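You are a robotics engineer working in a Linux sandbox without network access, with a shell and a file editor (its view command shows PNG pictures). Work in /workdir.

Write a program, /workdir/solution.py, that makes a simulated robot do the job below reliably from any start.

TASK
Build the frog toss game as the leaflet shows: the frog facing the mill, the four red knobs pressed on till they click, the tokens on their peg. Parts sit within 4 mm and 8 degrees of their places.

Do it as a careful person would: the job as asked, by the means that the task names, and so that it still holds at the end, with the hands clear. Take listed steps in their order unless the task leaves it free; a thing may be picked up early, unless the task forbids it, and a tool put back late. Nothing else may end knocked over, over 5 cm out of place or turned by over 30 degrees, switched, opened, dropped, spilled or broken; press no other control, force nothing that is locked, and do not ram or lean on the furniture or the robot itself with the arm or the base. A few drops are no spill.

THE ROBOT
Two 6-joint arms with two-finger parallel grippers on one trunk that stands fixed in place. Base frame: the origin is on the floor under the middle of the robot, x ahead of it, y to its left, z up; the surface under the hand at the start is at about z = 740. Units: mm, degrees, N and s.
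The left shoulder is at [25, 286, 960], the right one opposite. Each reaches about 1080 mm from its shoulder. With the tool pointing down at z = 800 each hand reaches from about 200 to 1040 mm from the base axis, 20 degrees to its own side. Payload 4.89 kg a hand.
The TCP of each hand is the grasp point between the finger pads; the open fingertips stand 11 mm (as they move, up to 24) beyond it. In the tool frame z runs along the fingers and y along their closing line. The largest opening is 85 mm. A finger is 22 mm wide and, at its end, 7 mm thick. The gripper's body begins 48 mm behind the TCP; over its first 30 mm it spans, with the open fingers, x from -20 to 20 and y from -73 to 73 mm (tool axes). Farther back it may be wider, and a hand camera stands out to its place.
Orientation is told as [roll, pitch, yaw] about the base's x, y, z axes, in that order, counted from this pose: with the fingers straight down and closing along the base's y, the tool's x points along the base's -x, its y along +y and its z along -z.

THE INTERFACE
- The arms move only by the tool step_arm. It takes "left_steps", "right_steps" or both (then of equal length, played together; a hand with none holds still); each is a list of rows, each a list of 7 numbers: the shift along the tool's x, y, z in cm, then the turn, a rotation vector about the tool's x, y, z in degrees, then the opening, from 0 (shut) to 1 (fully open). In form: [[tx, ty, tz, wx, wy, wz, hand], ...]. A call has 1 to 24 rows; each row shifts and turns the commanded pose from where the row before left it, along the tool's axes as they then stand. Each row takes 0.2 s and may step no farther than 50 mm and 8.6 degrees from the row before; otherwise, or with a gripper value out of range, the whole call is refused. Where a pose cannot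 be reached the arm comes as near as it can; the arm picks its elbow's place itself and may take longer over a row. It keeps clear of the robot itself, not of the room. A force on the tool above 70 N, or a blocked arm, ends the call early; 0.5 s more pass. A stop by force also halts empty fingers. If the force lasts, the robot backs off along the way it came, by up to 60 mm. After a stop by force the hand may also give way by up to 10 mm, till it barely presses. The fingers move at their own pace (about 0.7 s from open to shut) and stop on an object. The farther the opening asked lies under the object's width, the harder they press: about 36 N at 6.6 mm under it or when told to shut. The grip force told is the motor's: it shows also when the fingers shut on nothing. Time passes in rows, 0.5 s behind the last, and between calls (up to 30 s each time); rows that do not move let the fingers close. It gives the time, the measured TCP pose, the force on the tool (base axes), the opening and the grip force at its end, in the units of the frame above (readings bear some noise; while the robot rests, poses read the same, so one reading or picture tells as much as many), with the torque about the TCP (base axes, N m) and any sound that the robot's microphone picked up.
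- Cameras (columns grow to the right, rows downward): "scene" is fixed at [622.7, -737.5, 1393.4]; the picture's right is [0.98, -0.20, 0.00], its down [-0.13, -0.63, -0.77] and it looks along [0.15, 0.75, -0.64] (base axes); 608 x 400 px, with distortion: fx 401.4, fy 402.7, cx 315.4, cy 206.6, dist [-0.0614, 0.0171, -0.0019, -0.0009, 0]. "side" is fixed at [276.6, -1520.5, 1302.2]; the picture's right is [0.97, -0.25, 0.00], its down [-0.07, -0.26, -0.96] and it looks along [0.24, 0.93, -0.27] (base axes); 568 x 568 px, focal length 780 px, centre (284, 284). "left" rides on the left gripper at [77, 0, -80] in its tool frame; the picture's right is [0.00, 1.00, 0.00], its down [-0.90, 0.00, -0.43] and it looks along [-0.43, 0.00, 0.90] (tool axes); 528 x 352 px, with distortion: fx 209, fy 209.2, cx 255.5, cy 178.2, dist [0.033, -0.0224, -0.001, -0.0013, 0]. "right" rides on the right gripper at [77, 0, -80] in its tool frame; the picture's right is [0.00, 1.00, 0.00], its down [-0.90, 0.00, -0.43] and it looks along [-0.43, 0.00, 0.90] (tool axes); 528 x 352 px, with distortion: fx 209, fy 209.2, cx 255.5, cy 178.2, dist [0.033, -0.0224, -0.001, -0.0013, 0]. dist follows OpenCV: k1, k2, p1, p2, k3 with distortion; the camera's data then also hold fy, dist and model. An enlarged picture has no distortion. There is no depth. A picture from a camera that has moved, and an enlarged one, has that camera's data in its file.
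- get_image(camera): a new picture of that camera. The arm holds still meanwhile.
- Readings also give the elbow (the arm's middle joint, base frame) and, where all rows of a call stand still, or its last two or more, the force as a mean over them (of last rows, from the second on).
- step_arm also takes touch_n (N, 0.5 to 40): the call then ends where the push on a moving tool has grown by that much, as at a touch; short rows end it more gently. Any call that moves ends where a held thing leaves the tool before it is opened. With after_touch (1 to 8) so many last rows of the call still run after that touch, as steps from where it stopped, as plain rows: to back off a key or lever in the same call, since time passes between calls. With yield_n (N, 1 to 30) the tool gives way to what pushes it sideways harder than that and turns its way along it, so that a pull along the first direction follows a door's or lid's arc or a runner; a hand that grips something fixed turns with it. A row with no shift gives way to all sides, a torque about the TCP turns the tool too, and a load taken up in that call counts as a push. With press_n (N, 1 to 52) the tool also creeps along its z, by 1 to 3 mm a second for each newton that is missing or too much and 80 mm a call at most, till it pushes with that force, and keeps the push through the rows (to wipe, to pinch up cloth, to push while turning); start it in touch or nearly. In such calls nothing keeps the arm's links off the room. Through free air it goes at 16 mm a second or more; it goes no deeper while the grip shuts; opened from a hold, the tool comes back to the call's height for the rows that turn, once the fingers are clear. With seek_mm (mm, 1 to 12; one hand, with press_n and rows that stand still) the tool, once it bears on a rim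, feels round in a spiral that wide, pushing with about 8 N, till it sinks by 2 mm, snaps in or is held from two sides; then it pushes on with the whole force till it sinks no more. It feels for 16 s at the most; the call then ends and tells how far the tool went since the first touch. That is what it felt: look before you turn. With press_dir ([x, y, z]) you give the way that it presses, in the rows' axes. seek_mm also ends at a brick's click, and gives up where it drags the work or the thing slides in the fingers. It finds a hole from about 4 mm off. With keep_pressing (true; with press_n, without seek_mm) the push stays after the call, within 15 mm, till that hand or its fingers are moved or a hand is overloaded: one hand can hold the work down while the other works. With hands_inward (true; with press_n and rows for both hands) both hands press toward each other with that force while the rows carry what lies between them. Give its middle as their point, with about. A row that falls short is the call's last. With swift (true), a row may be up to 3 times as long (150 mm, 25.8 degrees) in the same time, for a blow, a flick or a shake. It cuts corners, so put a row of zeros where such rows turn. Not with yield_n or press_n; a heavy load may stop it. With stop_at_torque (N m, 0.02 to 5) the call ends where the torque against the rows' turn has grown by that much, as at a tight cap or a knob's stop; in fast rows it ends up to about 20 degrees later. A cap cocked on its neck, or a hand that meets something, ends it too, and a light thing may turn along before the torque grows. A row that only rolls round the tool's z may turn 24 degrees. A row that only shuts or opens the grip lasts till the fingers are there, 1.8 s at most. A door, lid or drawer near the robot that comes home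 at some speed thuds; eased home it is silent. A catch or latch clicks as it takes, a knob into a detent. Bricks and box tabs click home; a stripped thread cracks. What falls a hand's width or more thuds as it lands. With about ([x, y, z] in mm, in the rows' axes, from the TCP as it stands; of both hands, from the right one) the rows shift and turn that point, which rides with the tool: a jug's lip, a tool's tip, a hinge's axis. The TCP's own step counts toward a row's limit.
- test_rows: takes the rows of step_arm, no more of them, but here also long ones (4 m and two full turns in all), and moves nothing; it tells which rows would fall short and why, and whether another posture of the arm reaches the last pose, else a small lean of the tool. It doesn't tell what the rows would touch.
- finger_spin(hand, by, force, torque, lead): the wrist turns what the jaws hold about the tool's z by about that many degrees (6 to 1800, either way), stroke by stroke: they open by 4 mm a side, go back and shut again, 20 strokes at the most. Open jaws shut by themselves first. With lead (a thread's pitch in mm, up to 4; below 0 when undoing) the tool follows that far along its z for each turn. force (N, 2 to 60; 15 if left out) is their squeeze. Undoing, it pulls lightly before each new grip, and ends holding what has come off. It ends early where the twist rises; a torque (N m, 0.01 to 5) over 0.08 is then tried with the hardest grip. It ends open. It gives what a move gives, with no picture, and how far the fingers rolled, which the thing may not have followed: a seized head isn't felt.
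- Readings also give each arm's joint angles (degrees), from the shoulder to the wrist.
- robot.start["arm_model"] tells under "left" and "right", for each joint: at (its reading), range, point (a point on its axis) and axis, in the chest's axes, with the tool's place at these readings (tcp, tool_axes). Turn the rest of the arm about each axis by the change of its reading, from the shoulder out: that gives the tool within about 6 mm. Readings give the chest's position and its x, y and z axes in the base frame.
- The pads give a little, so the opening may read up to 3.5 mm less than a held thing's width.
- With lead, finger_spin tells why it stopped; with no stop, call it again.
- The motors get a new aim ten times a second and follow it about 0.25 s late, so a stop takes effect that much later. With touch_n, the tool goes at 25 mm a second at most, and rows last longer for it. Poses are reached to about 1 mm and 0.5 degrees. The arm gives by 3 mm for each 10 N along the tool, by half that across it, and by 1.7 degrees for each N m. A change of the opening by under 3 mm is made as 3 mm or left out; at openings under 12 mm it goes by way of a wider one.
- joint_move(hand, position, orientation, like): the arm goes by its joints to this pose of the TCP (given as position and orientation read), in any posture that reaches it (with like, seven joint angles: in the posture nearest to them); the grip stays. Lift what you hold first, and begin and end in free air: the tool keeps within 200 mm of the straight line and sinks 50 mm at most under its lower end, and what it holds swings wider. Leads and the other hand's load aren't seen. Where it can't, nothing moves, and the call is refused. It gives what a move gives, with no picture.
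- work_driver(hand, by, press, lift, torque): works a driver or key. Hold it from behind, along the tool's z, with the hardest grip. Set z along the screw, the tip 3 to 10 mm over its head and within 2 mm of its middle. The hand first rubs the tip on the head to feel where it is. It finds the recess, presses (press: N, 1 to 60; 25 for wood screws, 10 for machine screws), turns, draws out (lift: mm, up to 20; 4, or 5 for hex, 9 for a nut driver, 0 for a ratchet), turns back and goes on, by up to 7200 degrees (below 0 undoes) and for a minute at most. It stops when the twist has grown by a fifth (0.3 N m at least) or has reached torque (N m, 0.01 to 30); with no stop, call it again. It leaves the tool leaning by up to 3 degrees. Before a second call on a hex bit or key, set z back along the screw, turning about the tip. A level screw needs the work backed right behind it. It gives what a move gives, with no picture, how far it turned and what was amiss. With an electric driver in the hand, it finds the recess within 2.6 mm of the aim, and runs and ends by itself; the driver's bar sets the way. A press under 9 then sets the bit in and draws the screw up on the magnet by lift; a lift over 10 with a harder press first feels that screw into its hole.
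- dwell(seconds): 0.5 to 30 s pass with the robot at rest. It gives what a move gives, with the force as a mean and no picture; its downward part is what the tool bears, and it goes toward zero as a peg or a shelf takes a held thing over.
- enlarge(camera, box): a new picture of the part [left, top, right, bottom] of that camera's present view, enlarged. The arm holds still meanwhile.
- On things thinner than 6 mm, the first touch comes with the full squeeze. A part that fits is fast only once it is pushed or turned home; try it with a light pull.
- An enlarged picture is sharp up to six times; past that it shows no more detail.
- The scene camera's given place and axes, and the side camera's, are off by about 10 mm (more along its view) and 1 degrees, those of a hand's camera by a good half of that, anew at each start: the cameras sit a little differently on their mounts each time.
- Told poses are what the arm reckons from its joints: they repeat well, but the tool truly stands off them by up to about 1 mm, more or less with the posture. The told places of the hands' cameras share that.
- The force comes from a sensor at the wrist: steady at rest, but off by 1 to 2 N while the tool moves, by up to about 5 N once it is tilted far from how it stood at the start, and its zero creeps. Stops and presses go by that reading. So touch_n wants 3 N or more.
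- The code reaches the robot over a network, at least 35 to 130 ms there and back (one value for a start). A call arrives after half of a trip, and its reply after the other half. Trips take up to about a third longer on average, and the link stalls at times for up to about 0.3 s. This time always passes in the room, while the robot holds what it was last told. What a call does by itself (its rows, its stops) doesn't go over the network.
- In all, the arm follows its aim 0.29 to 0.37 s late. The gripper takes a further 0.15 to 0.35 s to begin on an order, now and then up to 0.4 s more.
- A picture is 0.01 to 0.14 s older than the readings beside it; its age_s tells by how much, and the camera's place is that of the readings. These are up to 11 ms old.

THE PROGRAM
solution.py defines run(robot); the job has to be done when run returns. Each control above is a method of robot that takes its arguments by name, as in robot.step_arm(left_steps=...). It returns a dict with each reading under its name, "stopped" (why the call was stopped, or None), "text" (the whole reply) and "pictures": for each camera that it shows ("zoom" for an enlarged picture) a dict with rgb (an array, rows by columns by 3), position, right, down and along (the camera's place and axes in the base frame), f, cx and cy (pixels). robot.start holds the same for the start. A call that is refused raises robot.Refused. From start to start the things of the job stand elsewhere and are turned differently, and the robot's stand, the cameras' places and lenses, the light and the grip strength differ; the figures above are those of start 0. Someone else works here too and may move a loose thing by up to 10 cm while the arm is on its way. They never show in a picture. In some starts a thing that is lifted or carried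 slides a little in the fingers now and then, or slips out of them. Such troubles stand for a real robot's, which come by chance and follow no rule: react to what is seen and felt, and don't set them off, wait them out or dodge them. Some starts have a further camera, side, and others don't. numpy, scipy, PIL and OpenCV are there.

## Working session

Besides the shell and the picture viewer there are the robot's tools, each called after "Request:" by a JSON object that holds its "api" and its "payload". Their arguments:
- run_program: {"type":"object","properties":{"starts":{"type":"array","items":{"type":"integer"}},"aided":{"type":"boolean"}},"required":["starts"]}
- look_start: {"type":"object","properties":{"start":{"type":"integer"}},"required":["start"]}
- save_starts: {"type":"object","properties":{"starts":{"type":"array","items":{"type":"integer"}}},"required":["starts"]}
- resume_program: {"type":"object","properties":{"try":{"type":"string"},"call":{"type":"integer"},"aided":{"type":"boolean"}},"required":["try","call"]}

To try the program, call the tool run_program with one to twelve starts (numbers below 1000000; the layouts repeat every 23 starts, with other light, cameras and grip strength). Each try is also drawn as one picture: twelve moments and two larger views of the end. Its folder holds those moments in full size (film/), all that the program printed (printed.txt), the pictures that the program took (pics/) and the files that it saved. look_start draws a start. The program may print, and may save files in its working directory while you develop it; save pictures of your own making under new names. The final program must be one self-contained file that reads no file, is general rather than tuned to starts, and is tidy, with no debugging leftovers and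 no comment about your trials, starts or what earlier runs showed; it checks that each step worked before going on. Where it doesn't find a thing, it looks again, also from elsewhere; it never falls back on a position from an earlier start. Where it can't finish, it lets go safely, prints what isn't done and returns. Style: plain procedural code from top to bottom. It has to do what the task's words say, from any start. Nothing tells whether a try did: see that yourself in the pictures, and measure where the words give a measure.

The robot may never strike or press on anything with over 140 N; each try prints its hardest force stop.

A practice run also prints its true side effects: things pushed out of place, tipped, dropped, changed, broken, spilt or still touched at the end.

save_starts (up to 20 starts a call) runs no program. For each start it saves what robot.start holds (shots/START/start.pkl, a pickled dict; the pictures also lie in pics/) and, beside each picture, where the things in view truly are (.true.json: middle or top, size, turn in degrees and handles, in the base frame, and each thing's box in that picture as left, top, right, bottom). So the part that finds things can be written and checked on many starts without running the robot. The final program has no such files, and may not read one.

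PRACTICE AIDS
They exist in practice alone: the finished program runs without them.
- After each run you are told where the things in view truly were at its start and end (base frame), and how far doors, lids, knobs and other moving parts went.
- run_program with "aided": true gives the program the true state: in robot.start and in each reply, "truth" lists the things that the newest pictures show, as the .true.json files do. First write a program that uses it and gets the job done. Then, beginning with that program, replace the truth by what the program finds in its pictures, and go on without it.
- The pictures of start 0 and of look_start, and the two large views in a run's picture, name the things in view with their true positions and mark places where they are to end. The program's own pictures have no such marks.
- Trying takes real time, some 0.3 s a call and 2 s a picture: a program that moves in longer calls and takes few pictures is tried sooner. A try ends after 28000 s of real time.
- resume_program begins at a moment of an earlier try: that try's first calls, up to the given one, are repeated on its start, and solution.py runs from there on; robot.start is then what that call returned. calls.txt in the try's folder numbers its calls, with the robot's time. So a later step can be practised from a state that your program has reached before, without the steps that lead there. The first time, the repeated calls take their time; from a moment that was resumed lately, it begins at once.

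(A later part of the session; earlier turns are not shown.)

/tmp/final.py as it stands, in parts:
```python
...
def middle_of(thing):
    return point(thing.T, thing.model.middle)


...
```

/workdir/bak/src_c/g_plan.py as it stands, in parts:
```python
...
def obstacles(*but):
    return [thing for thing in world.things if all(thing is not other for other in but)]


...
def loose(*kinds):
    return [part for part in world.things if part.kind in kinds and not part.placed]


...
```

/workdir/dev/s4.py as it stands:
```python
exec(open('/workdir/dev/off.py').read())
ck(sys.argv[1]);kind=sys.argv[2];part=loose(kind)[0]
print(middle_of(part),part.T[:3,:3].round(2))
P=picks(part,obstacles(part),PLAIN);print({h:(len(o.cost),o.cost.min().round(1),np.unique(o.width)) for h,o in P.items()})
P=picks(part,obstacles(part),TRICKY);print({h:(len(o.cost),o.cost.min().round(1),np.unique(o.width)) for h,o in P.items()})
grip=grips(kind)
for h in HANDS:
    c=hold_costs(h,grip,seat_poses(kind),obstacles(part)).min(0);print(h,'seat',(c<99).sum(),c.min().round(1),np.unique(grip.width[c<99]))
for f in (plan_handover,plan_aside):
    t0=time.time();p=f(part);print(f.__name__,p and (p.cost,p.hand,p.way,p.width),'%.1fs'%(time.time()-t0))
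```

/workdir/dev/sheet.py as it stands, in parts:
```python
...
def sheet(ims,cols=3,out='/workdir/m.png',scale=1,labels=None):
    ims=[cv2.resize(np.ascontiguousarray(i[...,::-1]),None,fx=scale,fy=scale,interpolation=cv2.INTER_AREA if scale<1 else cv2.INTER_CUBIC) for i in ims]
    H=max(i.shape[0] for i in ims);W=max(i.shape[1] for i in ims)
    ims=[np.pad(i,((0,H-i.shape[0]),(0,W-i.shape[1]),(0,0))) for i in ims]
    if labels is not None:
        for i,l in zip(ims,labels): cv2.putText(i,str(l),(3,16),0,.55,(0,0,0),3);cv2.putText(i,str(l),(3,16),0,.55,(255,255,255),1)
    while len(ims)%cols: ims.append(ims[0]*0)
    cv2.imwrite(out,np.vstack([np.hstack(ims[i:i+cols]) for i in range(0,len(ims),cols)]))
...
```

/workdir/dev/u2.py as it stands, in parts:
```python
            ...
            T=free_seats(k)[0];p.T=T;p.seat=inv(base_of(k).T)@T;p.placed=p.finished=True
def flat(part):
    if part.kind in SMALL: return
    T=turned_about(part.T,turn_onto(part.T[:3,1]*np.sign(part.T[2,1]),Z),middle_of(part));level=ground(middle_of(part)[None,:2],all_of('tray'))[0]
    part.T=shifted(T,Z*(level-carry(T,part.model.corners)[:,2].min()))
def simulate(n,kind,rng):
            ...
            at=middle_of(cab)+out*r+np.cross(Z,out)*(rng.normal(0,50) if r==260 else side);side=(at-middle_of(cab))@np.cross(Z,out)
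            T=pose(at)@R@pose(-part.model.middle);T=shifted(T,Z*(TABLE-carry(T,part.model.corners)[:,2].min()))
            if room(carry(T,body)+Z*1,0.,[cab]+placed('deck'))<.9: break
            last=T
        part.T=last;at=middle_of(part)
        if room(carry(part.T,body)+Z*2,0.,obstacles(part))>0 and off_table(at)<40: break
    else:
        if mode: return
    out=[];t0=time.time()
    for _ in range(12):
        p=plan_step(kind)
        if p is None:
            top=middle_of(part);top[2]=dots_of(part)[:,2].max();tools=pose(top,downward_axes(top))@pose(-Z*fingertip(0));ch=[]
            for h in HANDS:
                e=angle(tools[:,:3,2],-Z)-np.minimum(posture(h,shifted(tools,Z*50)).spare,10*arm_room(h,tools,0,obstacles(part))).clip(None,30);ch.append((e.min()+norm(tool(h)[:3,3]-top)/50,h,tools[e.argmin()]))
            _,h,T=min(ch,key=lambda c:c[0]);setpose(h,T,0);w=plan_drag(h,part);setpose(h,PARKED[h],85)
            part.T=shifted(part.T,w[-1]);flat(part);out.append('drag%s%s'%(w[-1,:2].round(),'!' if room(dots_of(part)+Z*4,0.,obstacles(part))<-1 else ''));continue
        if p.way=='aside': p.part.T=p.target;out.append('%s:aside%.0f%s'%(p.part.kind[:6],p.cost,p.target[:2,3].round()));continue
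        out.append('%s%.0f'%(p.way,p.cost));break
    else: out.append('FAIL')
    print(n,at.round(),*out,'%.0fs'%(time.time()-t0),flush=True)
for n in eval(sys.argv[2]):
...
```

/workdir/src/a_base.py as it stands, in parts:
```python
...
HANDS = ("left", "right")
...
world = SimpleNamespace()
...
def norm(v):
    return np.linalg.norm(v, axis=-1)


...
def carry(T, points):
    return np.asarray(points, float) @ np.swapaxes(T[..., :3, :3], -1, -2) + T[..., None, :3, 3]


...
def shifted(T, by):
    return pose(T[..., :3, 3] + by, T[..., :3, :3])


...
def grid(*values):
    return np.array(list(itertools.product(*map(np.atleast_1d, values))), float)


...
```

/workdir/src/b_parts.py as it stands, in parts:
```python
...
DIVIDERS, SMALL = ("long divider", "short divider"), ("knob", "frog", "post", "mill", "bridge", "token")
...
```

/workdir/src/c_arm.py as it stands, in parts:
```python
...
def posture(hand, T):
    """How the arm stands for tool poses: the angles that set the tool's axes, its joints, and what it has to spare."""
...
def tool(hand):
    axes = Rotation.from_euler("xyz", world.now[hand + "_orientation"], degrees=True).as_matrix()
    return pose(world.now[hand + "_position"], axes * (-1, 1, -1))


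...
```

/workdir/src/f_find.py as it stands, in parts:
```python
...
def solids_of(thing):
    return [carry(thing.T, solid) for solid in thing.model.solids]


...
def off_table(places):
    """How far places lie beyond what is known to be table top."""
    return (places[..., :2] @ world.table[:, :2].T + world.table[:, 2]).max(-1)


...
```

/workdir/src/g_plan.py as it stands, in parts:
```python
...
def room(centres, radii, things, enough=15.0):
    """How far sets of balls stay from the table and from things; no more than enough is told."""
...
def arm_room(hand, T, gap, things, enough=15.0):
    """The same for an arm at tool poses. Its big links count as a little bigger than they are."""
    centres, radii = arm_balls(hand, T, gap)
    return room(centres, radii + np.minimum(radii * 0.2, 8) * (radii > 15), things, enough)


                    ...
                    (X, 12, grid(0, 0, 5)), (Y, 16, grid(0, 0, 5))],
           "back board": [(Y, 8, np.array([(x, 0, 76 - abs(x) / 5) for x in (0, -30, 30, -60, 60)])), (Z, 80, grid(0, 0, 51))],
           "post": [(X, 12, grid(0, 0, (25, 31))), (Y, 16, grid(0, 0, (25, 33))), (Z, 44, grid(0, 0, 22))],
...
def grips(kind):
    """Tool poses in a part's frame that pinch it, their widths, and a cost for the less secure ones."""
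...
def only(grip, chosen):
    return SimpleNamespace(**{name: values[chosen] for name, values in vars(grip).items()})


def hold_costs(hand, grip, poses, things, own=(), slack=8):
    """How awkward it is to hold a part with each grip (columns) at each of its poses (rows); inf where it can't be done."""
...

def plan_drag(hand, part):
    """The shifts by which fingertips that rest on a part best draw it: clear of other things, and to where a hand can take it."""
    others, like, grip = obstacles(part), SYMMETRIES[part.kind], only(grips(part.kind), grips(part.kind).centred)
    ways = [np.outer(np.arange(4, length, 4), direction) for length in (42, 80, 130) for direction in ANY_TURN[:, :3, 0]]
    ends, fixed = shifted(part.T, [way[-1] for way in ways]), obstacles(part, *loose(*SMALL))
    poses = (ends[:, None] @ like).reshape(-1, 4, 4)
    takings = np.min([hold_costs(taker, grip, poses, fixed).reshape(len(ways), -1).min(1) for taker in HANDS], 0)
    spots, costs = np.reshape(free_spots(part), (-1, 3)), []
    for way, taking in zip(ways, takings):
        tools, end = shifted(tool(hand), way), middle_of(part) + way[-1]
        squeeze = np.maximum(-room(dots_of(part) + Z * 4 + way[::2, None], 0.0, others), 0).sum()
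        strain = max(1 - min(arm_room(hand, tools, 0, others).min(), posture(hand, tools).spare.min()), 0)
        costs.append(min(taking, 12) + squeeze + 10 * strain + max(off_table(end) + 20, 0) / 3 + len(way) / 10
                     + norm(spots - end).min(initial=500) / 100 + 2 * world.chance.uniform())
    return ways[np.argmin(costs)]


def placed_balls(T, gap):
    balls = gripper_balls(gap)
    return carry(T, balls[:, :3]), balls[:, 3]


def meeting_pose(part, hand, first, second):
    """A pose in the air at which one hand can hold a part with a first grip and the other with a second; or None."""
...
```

```bash
cd /workdir; python - <<'E'
p='/workdir/src/g_plan.py';s=open(p).read()
a=s.index('def plan_drag');b=s.index('def placed_balls')
s=s[:a]+'''def plan_drag(hand, part):
    """Shifts by which fingertips that rest on a part can draw it, around other things, toward where a hand can take it."""
    others, cells = obstacles(part), grid(range(-24, 25), range(-24, 25), 0)
    tools, ends = shifted(tool(hand), 10 * cells), shifted(part.T, 10 * cells)
    squeeze = -room(carry(ends, part.model.dots) + Z * 4, 0.0, others)
    strain = 1 - np.minimum(arm_room(hand, tools, 0, others, 2), posture(hand, tools).spare)
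    tolls = np.clip([squeeze, 3 * strain, off_table(middle_of(part) + 10 * cells) / 4 + 5], 0, 30).sum(0)
    goals = (tolls < 4) & (cells % 3 == 0).all(1) & cells.any(1)
    grip, remaining = only(grips(part.kind), grips(part.kind).centred), np.full(len(cells), 300.0)
    remaining[goals] = np.min([hold_costs(taker, grip, ends[goals], obstacles(part, *loose(*SMALL))) for taker in HANDS], (0, 2)).clip(None, 100)
    tolls, remaining = (0.2 + tolls + 0.2 * world.chance.uniform(size=len(cells))).reshape(49, 49), remaining.reshape(49, 49)
    for _ in range(60):
        remaining = np.minimum(remaining, tolls + ndimage.minimum_filter(remaining, 3))
    path, steps = [np.array([24, 24])], np.delete(grid((-1, 0, 1), (-1, 0, 1)).astype(int), 4, 0)
    while len(path) < 13:
        ahead = min(path[-1] + steps, key=lambda cell: remaining[tuple(cell)])
        if len(path) > 1 and remaining[tuple(ahead)] >= remaining[tuple(path[-1])]:
            break
        path.append(ahead)
    return np.c_[10 * (np.array(path[1:]) - 24), np.zeros(len(path) - 1)]


'''+s[b:]
open(p,'w').write(s)
E
export OMP_NUM_THREADS=1; for m in flat lean; do timeout 280 python dev/u2.py 'back board' '[25,28,32,39,40,23,24,31,37,45]' 'range(1)' $m 2>&1 | cut -c1-260; done
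```

```text
25 [953. 274. 744.] drag[ 0. 60.]! across8 1s
28 [934. 154. 744.] drag[  0. 120.]! across8 1s
32 [963. 251. 744.] drag[-50.  90.]! across12 1s
39 [665.   0. 744.] drag[-10. -10.]! drag[30.  0.]! drag[-10. -10.]! drag[-10. -10.]! drag[-10. -10.]! drag[30. 30.]! drag[-10. -10.]! drag[-10. -10.]! drag[-10. -10.]! drag[30. 30.]! drag[-10. -10.]! drag[-10. -10.]! FAIL 11s
40 [687. 338. 744.] drag[ 0. 30.] across8 1s
23 [865. 157. 744.] drag[30. 90.]! across8 1s
24 [875. 187. 744.] drag[ 30. -30.]! across8 1s
31 [569. 192. 744.] drag[  0. 120.]! across9 1s
37 [880.  43. 744.] drag[ 60. 120.]! across8 2s
45 [680. 296. 744.] drag[ 10. 120.] drag[ 0. 30.] across9 1s
25 [966. 137. 762.] drag[ 10. 120.] drag[ 0. 90.]! across9 2s
28 [805.  17. 783.] drag[  0. -30.]! drag[-10. -10.]! drag[60. 30.]! drag[ 60. 120.]! across8 4s
32 [826.  40. 785.] mill:aside7[ 805. -165.] post:aside9[780. 410.] bridge:aside7[839. 360.] drag[  0. -30.]! drag[-10. -10.]! drag[-10. -10.]! drag[-10. -10.] drag[  0. -30.] across8 29s
39 [743. -19. 785.] token:aside11[760. 340.] drag[  0. -30.]! drag[ 0. 30.]! drag[-60.   0.] drag[60.  0.]! drag[-60.   0.] drag[60.  0.]! drag[-60.   0.] drag[60.  0.]! drag[-60.   0.] drag[60.  0.]! drag[-60.   0.] FAIL 23s
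40 [760.  64. 779.] drag[60.  0.]! drag[-10. -10.]! drag[-10. -10.]! drag[-10. -10.]! drag[90. 50.]! across9 5s
23 [591.  95. 784.] drag[  0. -30.]! drag[-20. 120.]! drag[30. 90.]! across8 4s
24 [864. 211. 766.] drag[-30. 120.]! across8 1s
31 [563. 239. 766.] drag[ 30. 120.]! across8 1s
37 [849.   6. 784.] drag[30.  0.] bridge:aside7[ 700. -430.] across9 5s
45 [686. 249. 774.] drag[ 0. 30.]! drag[  0. 120.] drag[ 0. 60.] across9 2s
```

```bash
cd /workdir; python - <<'E'
p='/workdir/src/g_plan.py';s=open(p).read()
s=s.replace("squeeze = -room(carry(ends, part.model.dots) + Z * 4, 0.0, others)","squeeze = 1 - room(carry(ends, part.model.dots) + Z * 4, 0.0, others)")
s=s.replace("np.clip([squeeze, 3 * strain, off_table(middle_of(part) + 10 * cells) / 4 + 5], 0, 30).sum(0)","np.clip([2 * squeeze, 3 * strain, off_table(middle_of(part) + 10 * cells) / 8], 0, 30).sum(0)")
s=s.replace("np.full(len(cells), 300.0)","np.full(len(cells), np.inf)").replace(".clip(None, 100)",".clip(None, 200)")
open(p,'w').write(s)
p='/workdir/dev/u2.py';s=open(p).read()
s=s.replace("    out=[];t0=time.time()\n","    out=[];t0=time.time();trace=[part.T]\n").replace("flat(part);out","flat(part);trace.append(part.T);out")
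s=s.replace("    print(n,at.round()","""    im=np.full((420,700,3),255,np.uint8)
    def uv(P): return np.int32(np.c_[350-P[:,1]*.6,(1150-P[:,0])*.6])
    for t in obstacles(part):
        for S in solids_of(t): cv2.polylines(im,[cv2.convexHull(uv(S))],True,(90,90,90))
    for i,T in enumerate(trace): cv2.polylines(im,[cv2.convexHull(uv(carry(T,part.model.corners)))],True,(255,0,0) if i==0 else (0,140,0))
    IMS.append(im);LAB.append(str(n))
    print(n,at.round()""").replace("def flat(","IMS=[];LAB=[]\ndef flat(")+"sheet(IMS,3,labels=LAB,scale=.8)\n"
open(p,'w').write(s)
E
export OMP_NUM_THREADS=1; for m in flat; do timeout 280 python dev/u2.py 'back board' '[25,28,32,39,40,23,24,31,37]' 'range(1)' $m 2>&1 | cut -c1-260; done
```

```text
25 [953. 274. 744.] drag[-80.  90.]! drag[-30.  30.] across8 2s
28 [934. 154. 744.] drag[-40. 120.]! drag[-120.   60.] across8 2s
32 [963. 251. 744.] drag[-60.  90.]! across12 1s
39 [665.   0. 744.] drag[110. 120.]! drag[120. 110.] drag[ 0. 30.] across8 4s
40 [687. 338. 744.] drag[ 0. 30.] across8 1s
23 [865. 157. 744.] drag[-30. 120.]! across8 1s
24 [875. 187. 744.] drag[ 30. -90.] across9 1s
31 [569. 192. 744.] drag[-30. -30.] across8 3s
37 [880.  43. 744.] drag[ 60. 120.]! across8 2s
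```

View /workdir/m.png

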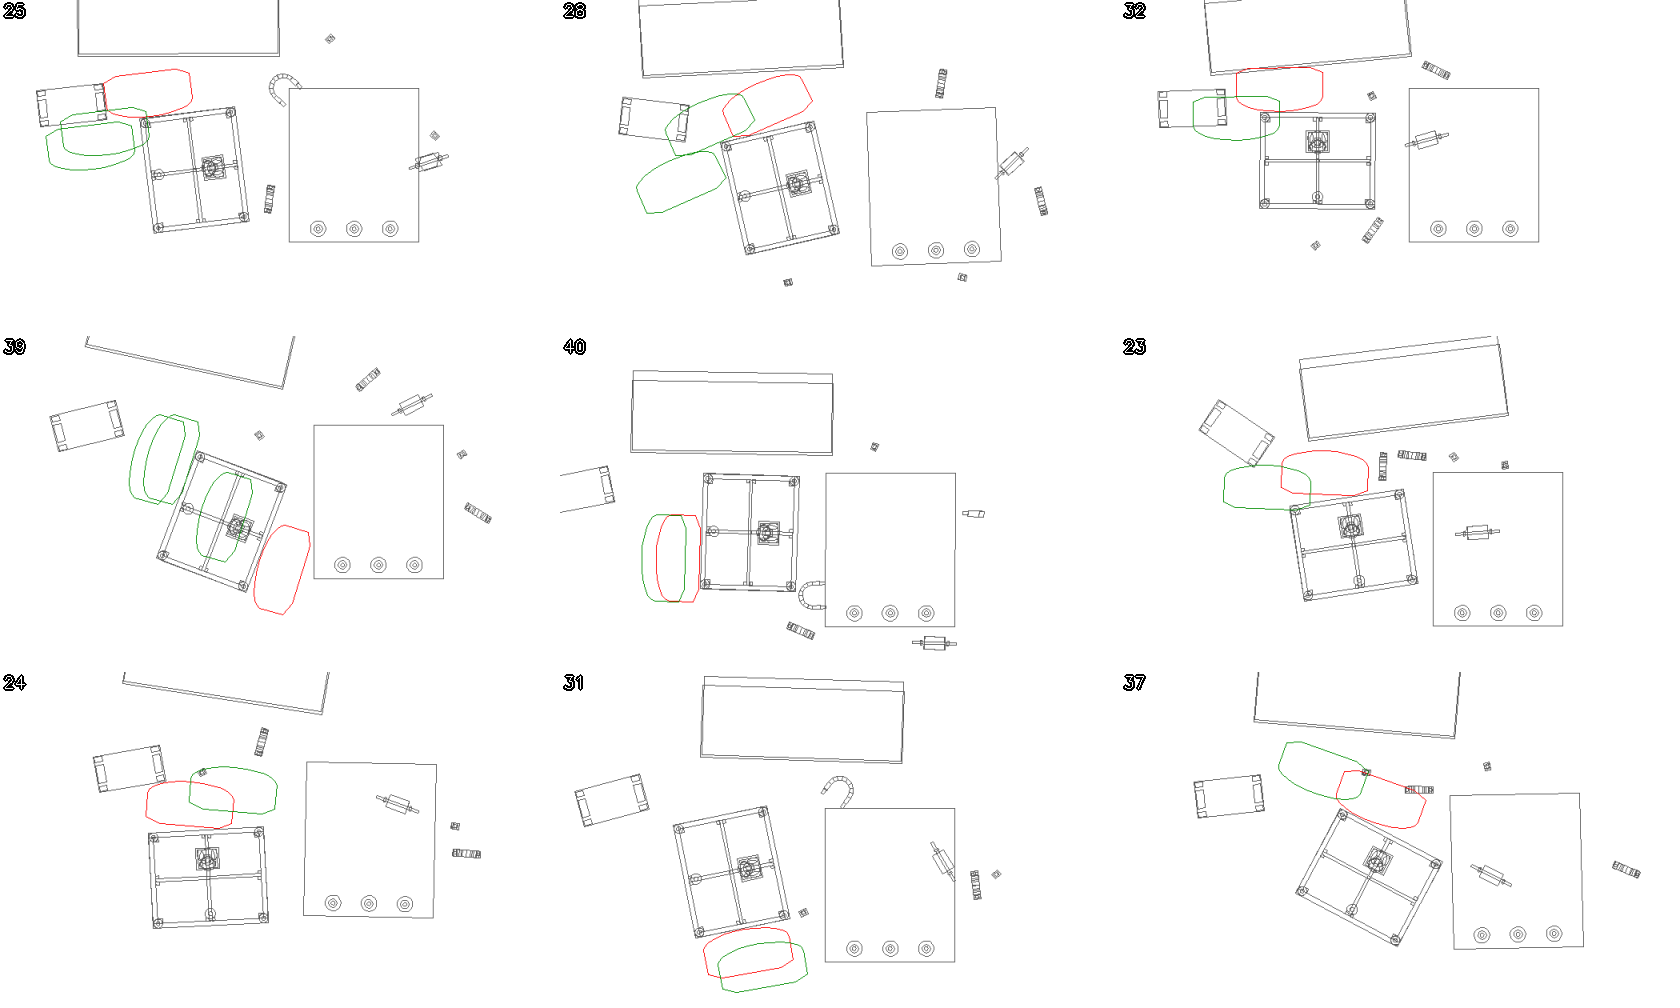

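```bash
cd /workdir; python - <<'E'
p='/workdir/src/g_plan.py';s=open(p).read()
a=s.index('def plan_drag');b=s.index('def placed_balls')
s=s[:a]+'''def plan_drag(hand, part):
    """Shifts by which fingertips that rest on a part can draw it, around other things, toward where a hand can take it."""
    cells, fixed = grid(range(-24, 25), range(-24, 25), 0), obstacles(part, *loose(*SMALL))
    tools, ends, here = shifted(tool(hand), 10 * cells), shifted(part.T, 10 * cells), len(cells) // 2
    dots = carry(ends, part.model.dots) + Z * 4
    limits = [room(dots, -2.5, fixed), arm_room(hand, tools, 0, obstacles(part), 2) - 1, posture(hand, tools).spare - 1,
              20 - off_table(middle_of(part) + 10 * cells)]
    passable = np.all([limit >= min(limit[here] - 0.3, 0) for limit in limits], 0)
    tolls = np.where(passable, 0.2 + 2 * (room(dots, 0.0, obstacles(part)) < 1) + world.chance.uniform(0, 0.2, len(cells)), np.inf)
    goals = passable & ((cells % 3 == 0).all(1) | (norm(cells) < 3.5)) & (norm(cells) > 1.5)
    grip, remaining = only(grips(part.kind), grips(part.kind).centred), np.full(len(cells), np.inf)
    remaining[goals] = np.min([hold_costs(taker, grip, ends[goals], fixed) for taker in HANDS], (0, 2), initial=100)
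    remaining, path = remaining.reshape(49, 49), [np.array([24, 24])]
    for _ in range(60):
        remaining = np.minimum(remaining, tolls.reshape(49, 49) + ndimage.minimum_filter(remaining, 3))
    for _ in range(12):
        path.append(min(path[-1] + grid((0, -1, 1), (0, -1, 1)).astype(int), key=lambda cell: remaining[tuple(cell)]))
    return np.c_[10 * (np.array(path[1:]) - 24), np.zeros(12)]


'''+s[b:]
s=s.replace('''for x in (0, -30, 30, -60, 60)])), (Z, 80, grid(0, 0, 51))],''','''for x in (0, -30, 30, -60, 60)])), (Z, 80, grid(0, 0, 51)),
                          (Z, 78, grid((-43, 43), 0, 50))],''')
open(p,'w').write(s)
E
export OMP_NUM_THREADS=1; for m in flat; do timeout 280 python dev/u2.py 'back board' '[25,28,32,39,40,23,24,31,37,45,26,27]' 'range(1)' $m 2>&1 | cut -c1-260; done
```

```text
25 [953. 274. 744.] across9 1s
28 [934. 154. 744.] drag[20. 20.] across8 1s
32 [963. 251. 744.] drag[20.  0.] drag[ 10. -20.] drag[ 0. 20.] drag[-10.  20.] drag[-10. -20.] drag[20.  0.] drag[-10.  20.] drag[ 10. -20.] drag[-10.  20.] drag[ 10. -20.] drag[-10.  20.] drag[-20.   0.] FAIL 8s
39 [665.   0. 744.] drag[ 20. -10.]! drag[-20.   0.]! drag[20.  0.]! drag[-20.   0.]! drag[20.  0.]! drag[-20.   0.]! drag[20.  0.]! drag[-20.  10.] drag[ 20. -10.]! drag[-20.  10.] drag[ 20. -10.]! drag[-20.  10.] FAIL 20s
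40 [687. 338. 744.] drag[ 0. 30.] across8 2s
23 [865. 157. 744.] back b:aside60[734. 431.] across8 2s
24 [875. 187. 744.] drag[ 30. -60.] across8 2s
31 [569. 192. 744.] drag[-20. 120.] across8 3s
37 [880.  43. 744.] drag[ 20. -20.] bridge:aside7[ 700. -430.] across8 6s
45 [680. 296. 744.] drag[-30.   0.] across8 2s
26 [845.  64. 744.] across9 0s
27 [847. 162. 744.] drag[20.  0.]! across8 2s
```

View /workdir/m.png

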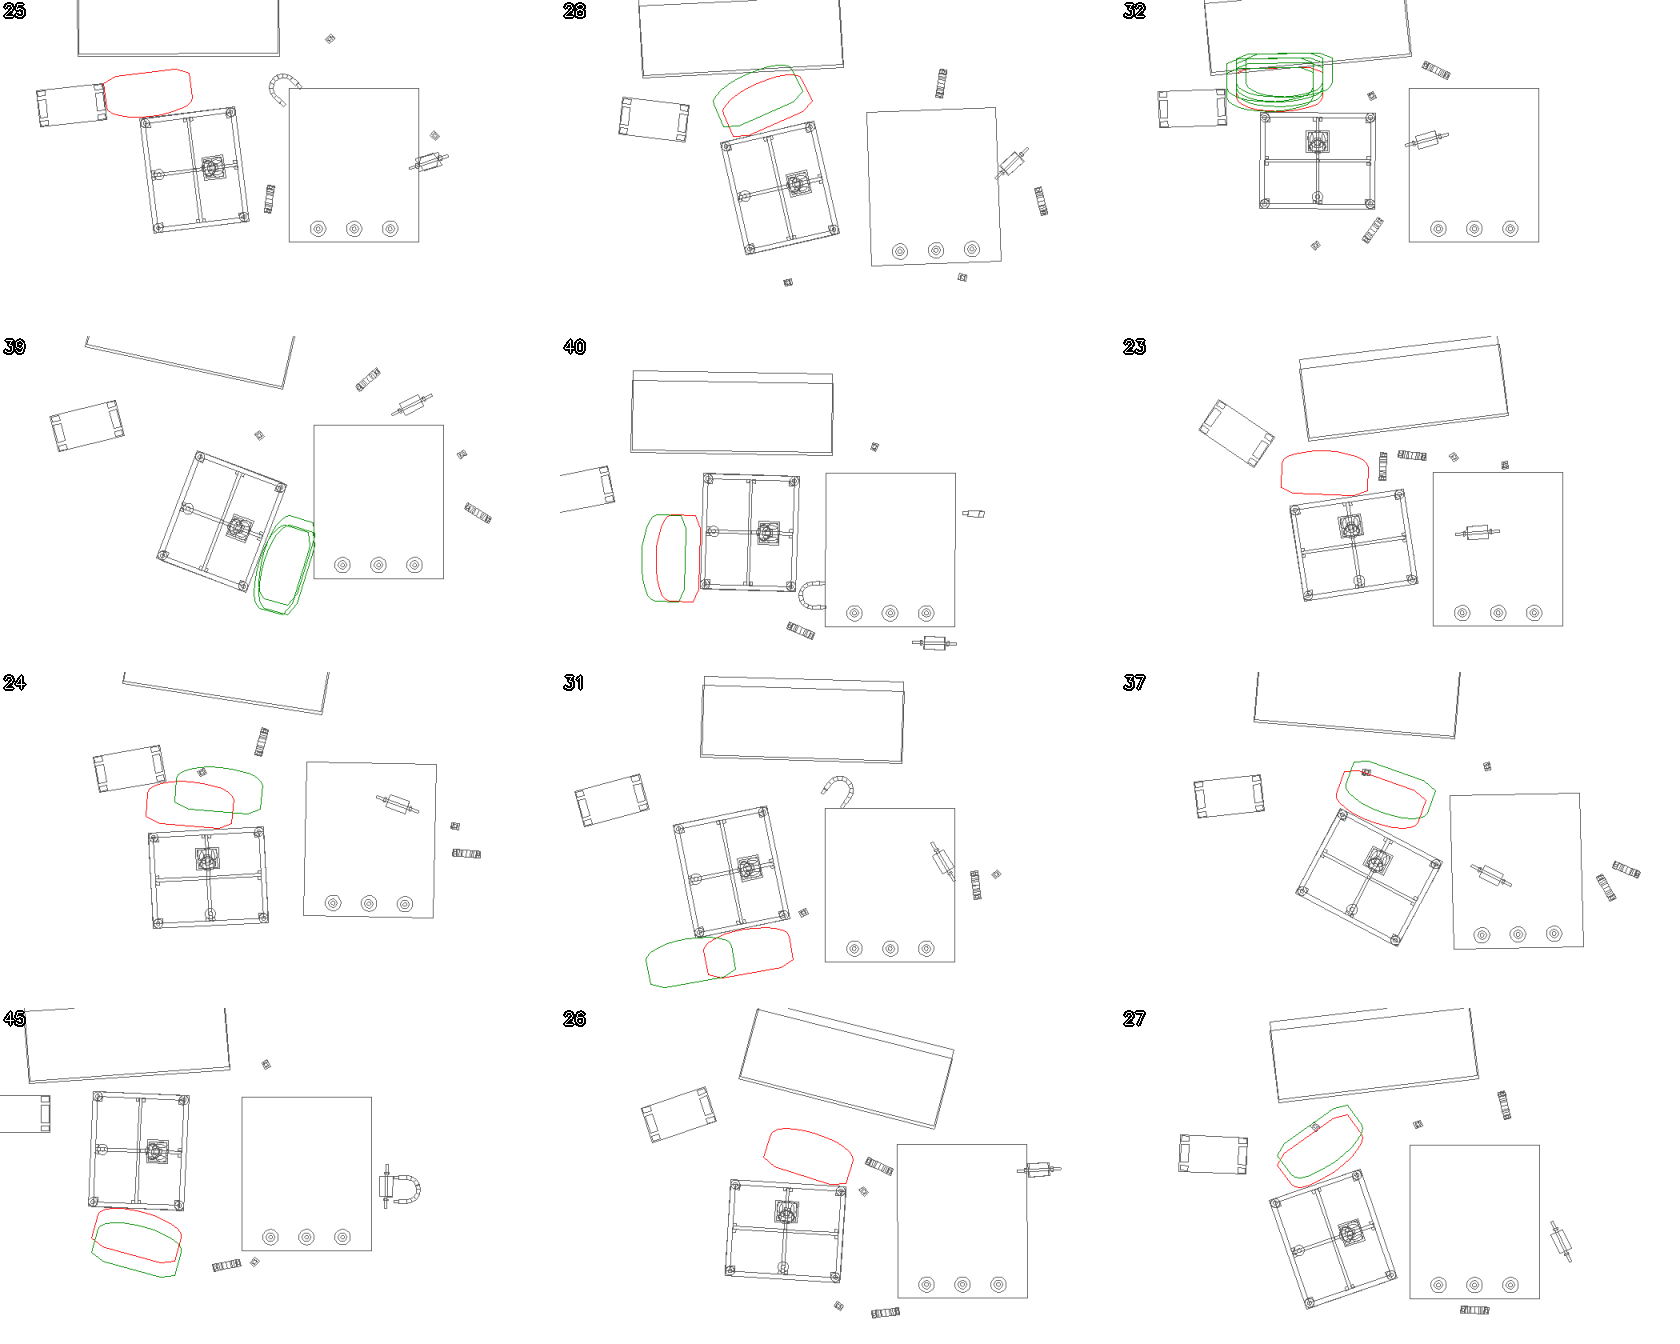

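```bash
cd /workdir; python - <<'E'
p='/workdir/src/g_plan.py';s=open(p).read()
s=s.replace("""    dots = carry(ends, part.model.dots) + Z * 4
    limits = [room(dots, -2.5, fixed),""","""    dots = carry(ends, part.model.dots) + Z * 8
    limits = [room(dots, 3.0, fixed),""").replace("(room(dots, 0.0, obstacles(part)) < 1)","(room(dots, 3.0, obstacles(part)) < 0)")
open(p,'w').write(s)
E
export OMP_NUM_THREADS=1; for m in flat; do timeout 280 python dev/u2.py 'back board' '[25,28,32,39,40,23,24,31,37,45,26,27]' 'range(1,3)' $m 2>&1 | cut -c1-200; done; timeout 280 python dev/u2.py 'long divider' '[25,28,32,39,40,23,24,31,37,45,26,27]' 'range(1)' flat 2>&1 | cut -c1-200
```

```text
25 [972. 170. 744.] drag[ 0. 20.] drag[ 0. 20.] drag[ 0. 20.] drag[  0. -20.] drag[  0. -20.] drag[ 0. 20.] drag[  0. -20.] drag[ 0. 20.] drag[ 0. 20.] drag[ 0. 20.] drag[-10.  20.] across9 9s
25 [959. 226. 744.] drag[20.  0.] drag[-10. -20.] drag[ 0. 20.] drag[  0. -20.] drag[10. 20.] drag[ 0. 20.] across11 5s
28 [934. 130. 744.] drag[20.  0.] back b:aside57[ 802. -182.] across8 3s
28 [865.  -6. 744.] drag[20.  0.] drag[0. 0.] drag[0. 0.] drag[0. 0.] drag[0. 0.] drag[0. 0.] drag[0. 0.] drag[0. 0.] drag[0. 0.] drag[0. 0.] drag[0. 0.] drag[0. 0.] FAIL 13s
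32 [963. 200. 744.] drag[20. 10.] drag[ 10. -20.] drag[ 0. 20.] drag[  0. -20.] drag[10. 20.] drag[0. 0.] drag[0. 0.] drag[0. 0.] drag[0. 0.] drag[0. 0.] drag[0. 0.] drag[0. 0.] FAIL 10s
32 [667. 143. 744.] drag[  0. 120.] across14 3s
39 [911.  30. 744.] drag[0. 0.] drag[0. 0.] drag[0. 0.] drag[0. 0.] drag[0. 0.] drag[0. 0.] drag[0. 0.] drag[0. 0.] drag[0. 0.] drag[0. 0.] drag[0. 0.] drag[0. 0.] FAIL 14s
39 [956. 168. 744.] across9 0s
40 [805. 334. 744.] drag[-30.  60.] across8 2s
40 [548. 237. 744.] across8 2s
23 [566.  91. 744.] drag[-30. -30.] across8 3s
23 [863. 146. 744.] drag[-30. 120.] across9 2s
24 [861. 229. 744.] drag[-20. 120.] across9 2s
24 [871. 197. 744.] drag[ 0. 20.] drag[0. 0.] drag[0. 0.] drag[0. 0.] drag[0. 0.] drag[0. 0.] drag[0. 0.] drag[0. 0.] drag[0. 0.] drag[0. 0.] drag[0. 0.] drag[0. 0.] FAIL 14s
31 [794.  88. 744.] drag[20.  0.] drag[20.  0.] drag[30.  0.] across8 5s
31 [786.  86. 744.] drag[20.  0.] drag[60.  0.] across8 4s
37 [851. -12. 744.] drag[20.  0.] drag[ 0. 20.]! drag[ 80. 120.] across9 6s
37 [855. -22. 744.] drag[20.  0.] bridge:aside7[ 700. -430.] across9 6s
45 [840. 139. 744.] drag[-120.    0.] across8 1s
45 [835. 137. 744.] drag[-120.    0.] drag[-60.   0.] across8 3s
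26 [658. -55. 744.] drag[-20.   0.] drag[-20.   0.] drag[20.  0.] drag[-20.   0.] drag[20.  0.] drag[-20.   0.] drag[20.  0.] drag[-20.   0.] drag[20.  0.] drag[-20.   0.] drag[20.  0.] drag[-20.   0.
26 [848. 145. 744.] across9 0s
27 [846. 141. 744.] drag[ 30. -30.]! across8 2s
27 [846. 145. 744.] drag[ 10. -30.] across8 1s
25 [944. 232. 743.] drag[20.  0.] across10 2s
28 [924. 164. 743.] across8 1s
32 [731. 314. 743.] across9 1s
39 [798. 277. 743.] across8 1s
40 [672. 316. 743.] across8 1s
23 [669. 251. 743.] long d:aside61[ 706. -293.] across8 4s
24 [844. 141. 743.] drag[60. 30.] across8 6s
31 [878. 289. 743.] drag[ 10. -20.] drag[ 10. -20.] across9 4s
37 [623. 139. 743.] drag[ 0. 20.] drag[-10. -20.] drag[ 0. 20.] across11 9s
45 [884. 418. 743.] drag[0. 0.] drag[0. 0.] drag[0. 0.] drag[0. 0.] drag[0. 0.] drag[0. 0.] drag[0. 0.] drag[0. 0.] drag[0. 0.] drag[0. 0.] drag[0. 0.] drag[0. 0.] FAIL 13s
26 [810. 157. 743.] across9 1s
27 [817. 144. 743.] across8 1s
```

```bash
cd /workdir; python - <<'E'
p='/workdir/src/g_plan.py';s=open(p).read()
a=s.index('    dots = carry(ends, part.model.dots) + Z * 8');b=s.index('    remaining, path = ')
s=s[:a]+'''    limits = [arm_room(hand, tools, 0, obstacles(part), 2) - 1, posture(hand, tools).spare - 1, 30 - off_table(middle_of(part) + 10 * cells)]
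    passable = np.all([limit >= min(limit[here] - 0.3, 0) for limit in limits], 0)
    rubbing = [-room(carry(ends, part.model.dots) + Z * 5, 1.5, things, 0) for things in (fixed, obstacles(part))]
    tolls = np.where(passable, 4 * rubbing[0] + rubbing[1] / 2 + world.chance.uniform(0.2, 0.4, len(cells)), np.inf)
    goals = (tolls < 15) & ((cells % 3 == 0).all(1) | (norm(cells) < 3.5)) & (norm(cells) > 1.5)
    grip, remaining = only(grips(part.kind), grips(part.kind).centred), np.full(len(cells), np.inf)
    takings = np.min([hold_costs(taker, grip, ends[goals], fixed) for taker in HANDS], (0, 2), initial=100)
    remaining[goals] = takings + 4 * tolls[goals]
'''+s[b:]
open(p,'w').write(s)
E
export OMP_NUM_THREADS=1; for m in flat; do timeout 280 python dev/u2.py 'back board' '[25,28,32,39,24,26,37,31]' 'range(1,3)' $m 2>&1 | cut -c1-200; done; cp m.png m2.png; timeout 280 python dev/u2.py 'long divider' '[25,45,31,37]' 'range(2)' flat 2>&1 | cut -c1-200
```

```text
25 [972. 170. 744.] drag[ 0. 20.] drag[ 0. 30.] drag[  0. -20.] drag[ 0. 20.] drag[ 0. 30.] drag[-10.  20.] across9 4s
25 [959. 226. 744.] drag[ 10. -20.] drag[10. 20.] drag[-10.  20.] across11 2s
28 [934. 130. 744.] drag[ 10. -20.] drag[ 0. 90.] across8 2s
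28 [865.  -6. 744.] drag[30.  0.] back b:aside57[ 719. -229.] across8 3s
32 [963. 200. 744.] drag[  0. -30.] drag[  0. -60.] drag[  0. -20.] drag[20. 10.] drag[20. 20.] drag[ 10. -20.] drag[-10.  30.] drag[ 10. -30.] drag[-10.  30.] drag[ 10. -30.] drag[-10.  30.] drag[ 10
32 [667. 143. 744.] drag[  0. 120.] across14 3s
39 [911.  30. 744.] drag[10. 20.] drag[10. 20.] drag[ 50. 120.] drag[20. 10.] drag[20. 10.] drag[-20.  10.] drag[ 20. -20.] drag[-60.  30.] across8 8s
39 [956. 168. 744.] across9 0s
24 [861. 229. 744.] drag[-20. 120.] across9 2s
24 [871. 197. 744.] drag[  30. -120.] across9 2s
26 [658. -55. 744.] drag[-90.   0.] post:aside7[890. 150.] bridge:aside7[669. 360.] across8 22s
26 [848. 145. 744.] across9 0s
37 [851. -12. 744.] drag[20.  0.] drag[20. 20.] across11 4s
37 [855. -22. 744.] drag[20. 10.] bridge:aside7[ 700. -430.] across9 7s
31 [794.  88. 744.] drag[120.   0.] across9 2s
31 [786.  86. 744.] drag[120.   0.] across11 2s
25 [944. 232. 743.] drag[ 10. -20.] drag[20. 10.] across9 4s
45 [884. 418. 743.] drag[30.  0.] drag[-30.   0.] drag[30.  0.] drag[-30.   0.] drag[20.  0.] drag[-20.   0.] drag[30.  0.] drag[-30.   0.] drag[30.  0.] drag[-30.   0.] drag[20.  0.] drag[-20.   0.] 
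45 [882. 420. 743.] drag[20.  0.] drag[-20.   0.] drag[20.  0.] drag[-20.   0.] drag[20.  0.] drag[-20.   0.] drag[20.  0.] drag[-20.   0.] drag[20.  0.] drag[-20.   0.] drag[20.  0.] drag[-20.   0.] 
31 [878. 289. 743.] drag[ 60. -30.] across8 3s
31 [861. 331. 743.] across10 0s
37 [623. 139. 743.] drag[ 0. 20.] drag[-10. -20.] drag[10. 20.] drag[-20.   0.] across11 14s
37 [797. 186. 743.] drag[ 30. -10.] across8 4s
```

View /workdir/m2.png

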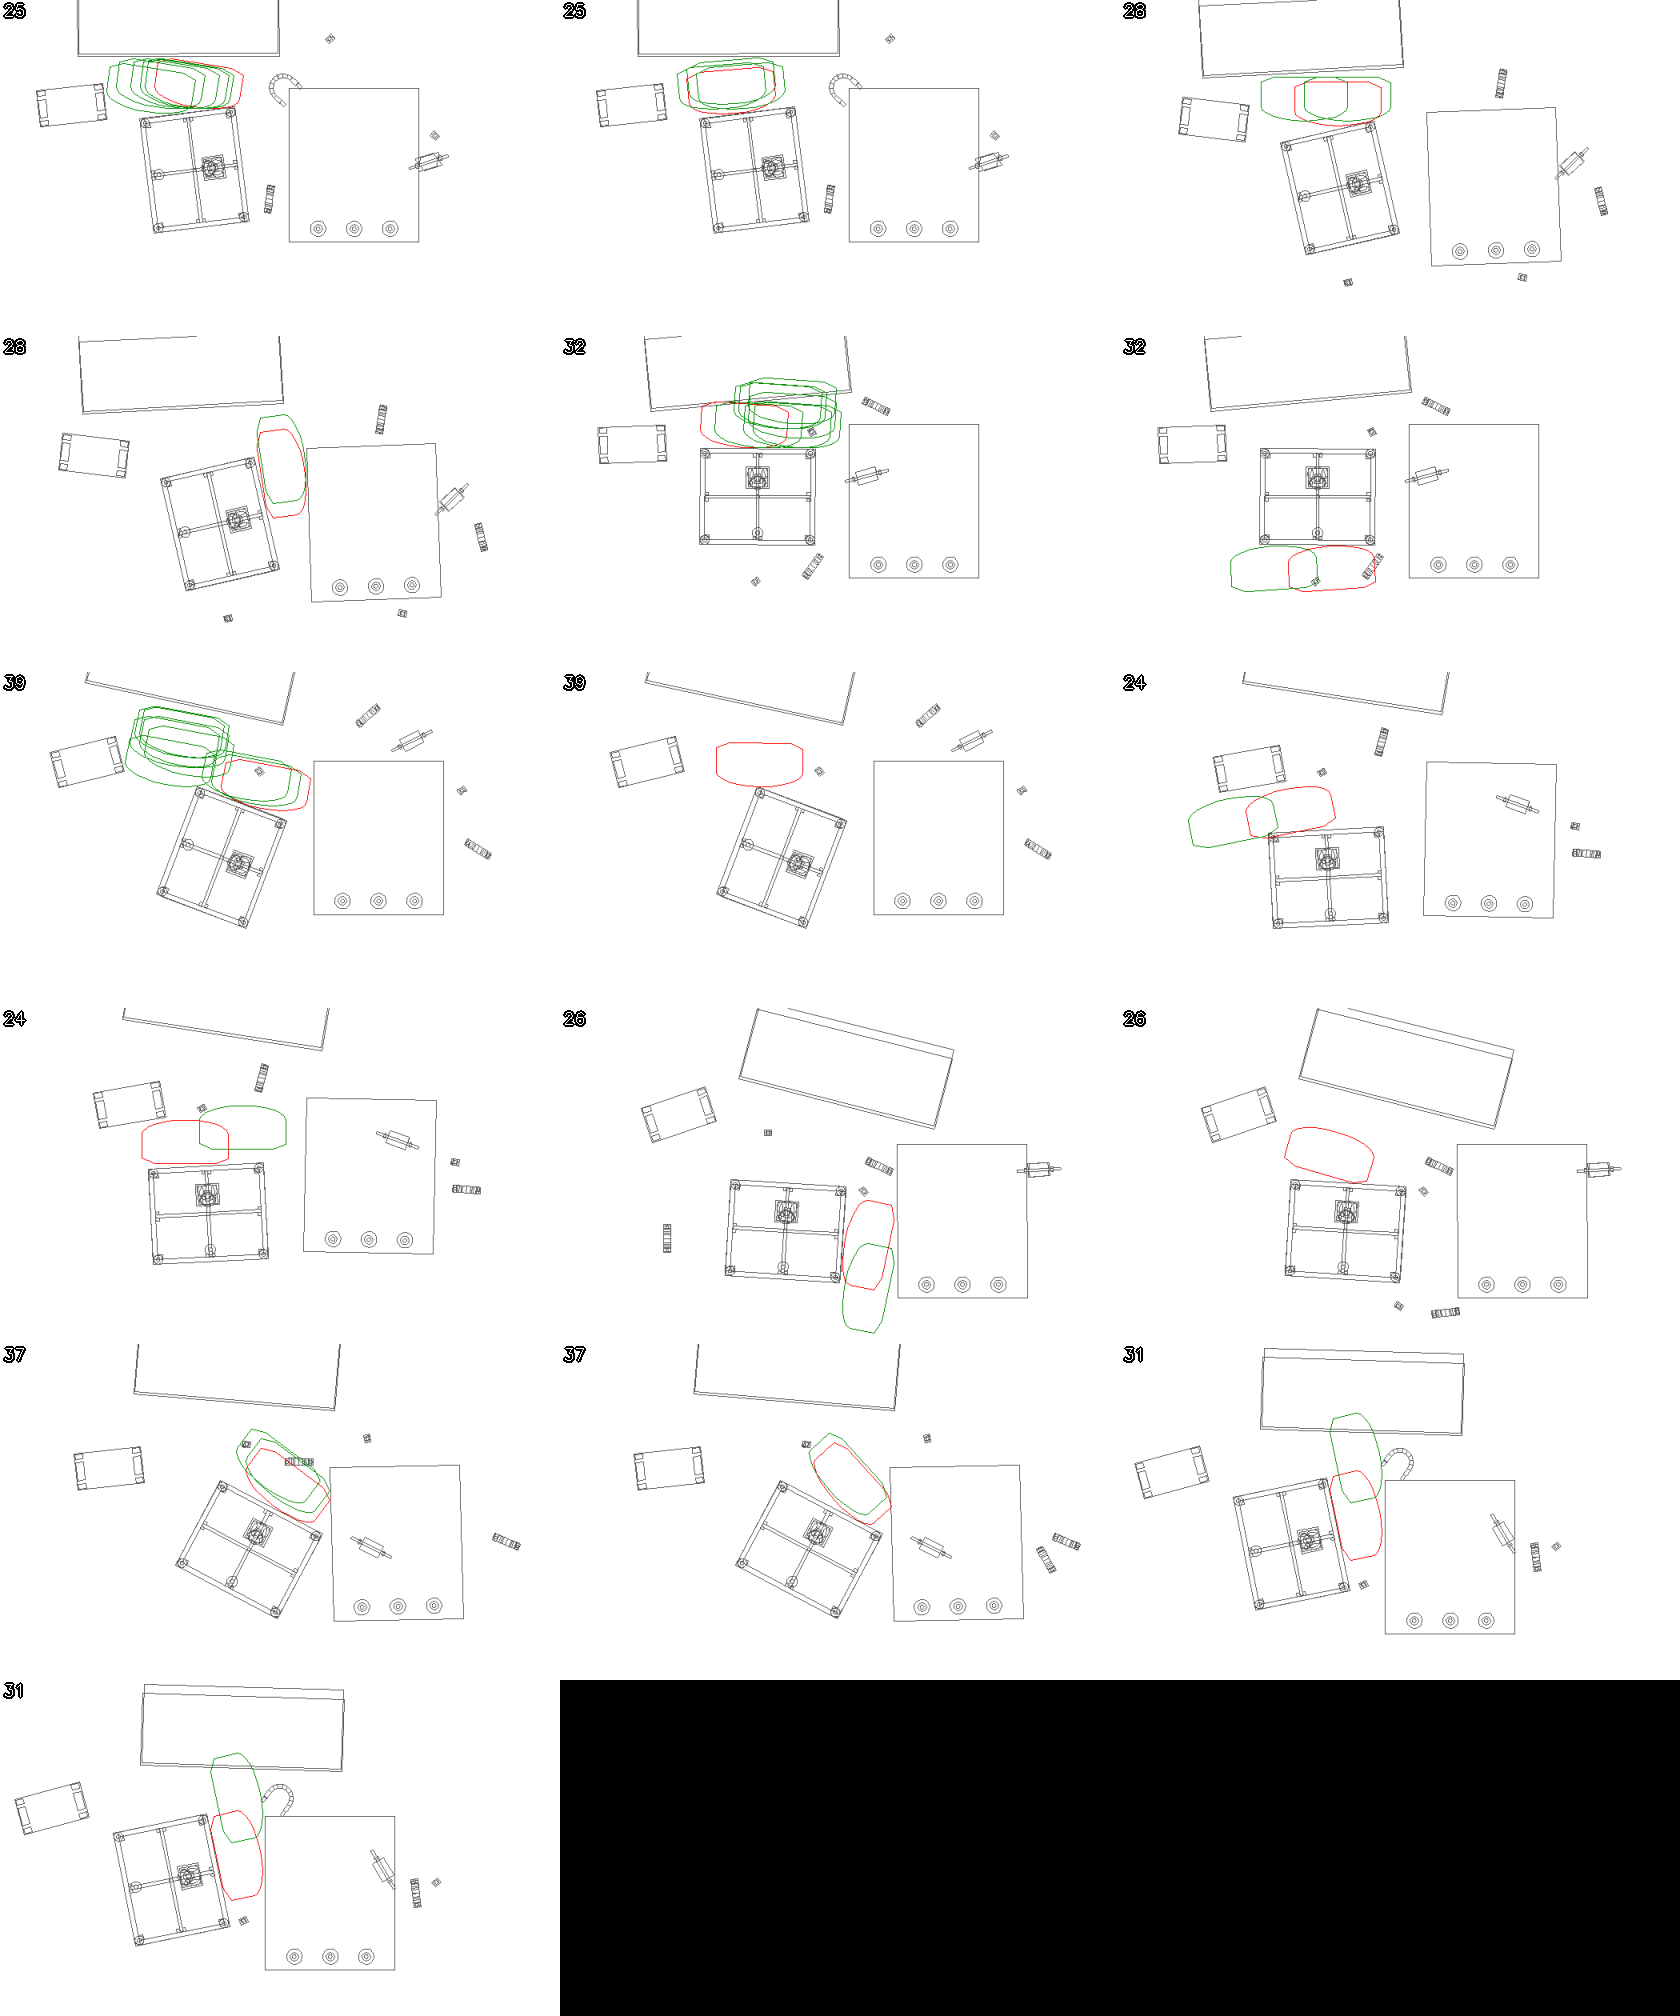

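```bash
cd /workdir; sed -i 's/goals = (tolls < 15) &/goals = (tolls < 5) \&/' src/g_plan.py; export OMP_NUM_THREADS=1; timeout 280 python dev/u2.py 'back board' '[25,32,39,31]' 'range(1,3)' flat 2>&1 | cut -c1-200; timeout 100 python dev/u2.py 'token' '[25,32,39,31]' 'range(2)' 2>&1 | cut -c1-200;  timeout 100 python dev/u2.py 'post' '[25,32,39,31]' 'range(2)' 2>&1 | cut -c1-200; timeout 280 python dev/u2.py 'long divider' '[45,37]' 'range(1)' flat 2>&1 | cut -c1-200; python dev/s4.py 033_start11/ck181.pkl 'long divider'; cat dev/sol_main.py
```

```text
25 [972. 170. 744.] drag[ 0. 20.] drag[ 0. 30.] drag[  0. -20.] drag[ 0. 20.] drag[ 0. 30.] drag[-10.  20.] across9 5s
25 [959. 226. 744.] drag[ 10. -20.] drag[10. 20.] drag[-10.  20.] across11 2s
32 [963. 200. 744.] drag[0. 0.] drag[0. 0.] drag[0. 0.] drag[0. 0.] drag[0. 0.] drag[0. 0.] drag[0. 0.] drag[0. 0.] drag[0. 0.] drag[0. 0.] drag[0. 0.] drag[0. 0.] FAIL 11s
32 [667. 143. 744.] drag[  0. 120.] across14 3s
39 [911.  30. 744.] drag[10. 20.] drag[10. 20.] drag[ 50. 120.] drag[20. 10.] drag[20. 10.] drag[-20.  10.] drag[ 20. -20.] drag[-60.  30.] across8 8s
39 [956. 168. 744.] across9 0s
31 [794.  88. 744.] drag[120.   0.] across9 2s
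31 [786.  86. 744.] drag[30.  0.] drag[20. 10.] drag[ 30. -10.] across8 5s
25 [654.   1. 740.] seat2 6s
25 [834. 304. 740.] seat2 5s
32 [695.  60. 740.] seat2 7s
32 [788.   1. 740.] seat2 6s
39 [ 702. -126.  756.] seat2 6s
39 [788. 239. 740.] seat2 6s
31 [755. 352. 740.] seat2 7s
31 [640.  88. 740.] seat2 7s
25 [ 821. -278.  756.] seat3 0s
25 [ 802. -265.  756.] seat6 0s
32 [926. 189. 740.] seat1 1s
32 [867.  41. 740.] seat1 1s
39 [888.  72. 740.] seat2 1s
39 [920. 130. 740.] seat2 0s
31 [731.  54. 740.] seat2 0s
31 [762. 347. 740.] seat2 1s
45 [884. 418. 743.] drag[30.  0.] drag[-30.   0.] drag[30.  0.] drag[-30.   0.] drag[20.  0.] drag[-20.   0.] drag[30.  0.] drag[-30.   0.] drag[30.  0.] drag[-30.   0.] drag[20.  0.] drag[-20.   0.] 
37 [623. 139. 743.] drag[ 0. 20.] drag[-10. -20.] drag[10. 20.] drag[-20.   0.] across11 14s
[882.97 353.86 749.24] [[-0.98 -0.07  0.21]
 [ 0.22 -0.31  0.93]
 [-0.    0.95  0.32]]
{}
{'left': (20, np.float64(4.9), array([38]))}
left seat 447 0.4 [6]
right seat 331 0.4 [6]
plan_handover None 0.1s
plan_aside (np.float64(6.837100262197971), 'left', 'aside', np.int64(12)) 10.6s
import sys; sys.path.insert(0,'/workdir/dev')
import build as B_; exec(compile(B_.source(),'program','exec')); exec(open('/workdir/dev/harness.py').read())
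RESUME=None
```

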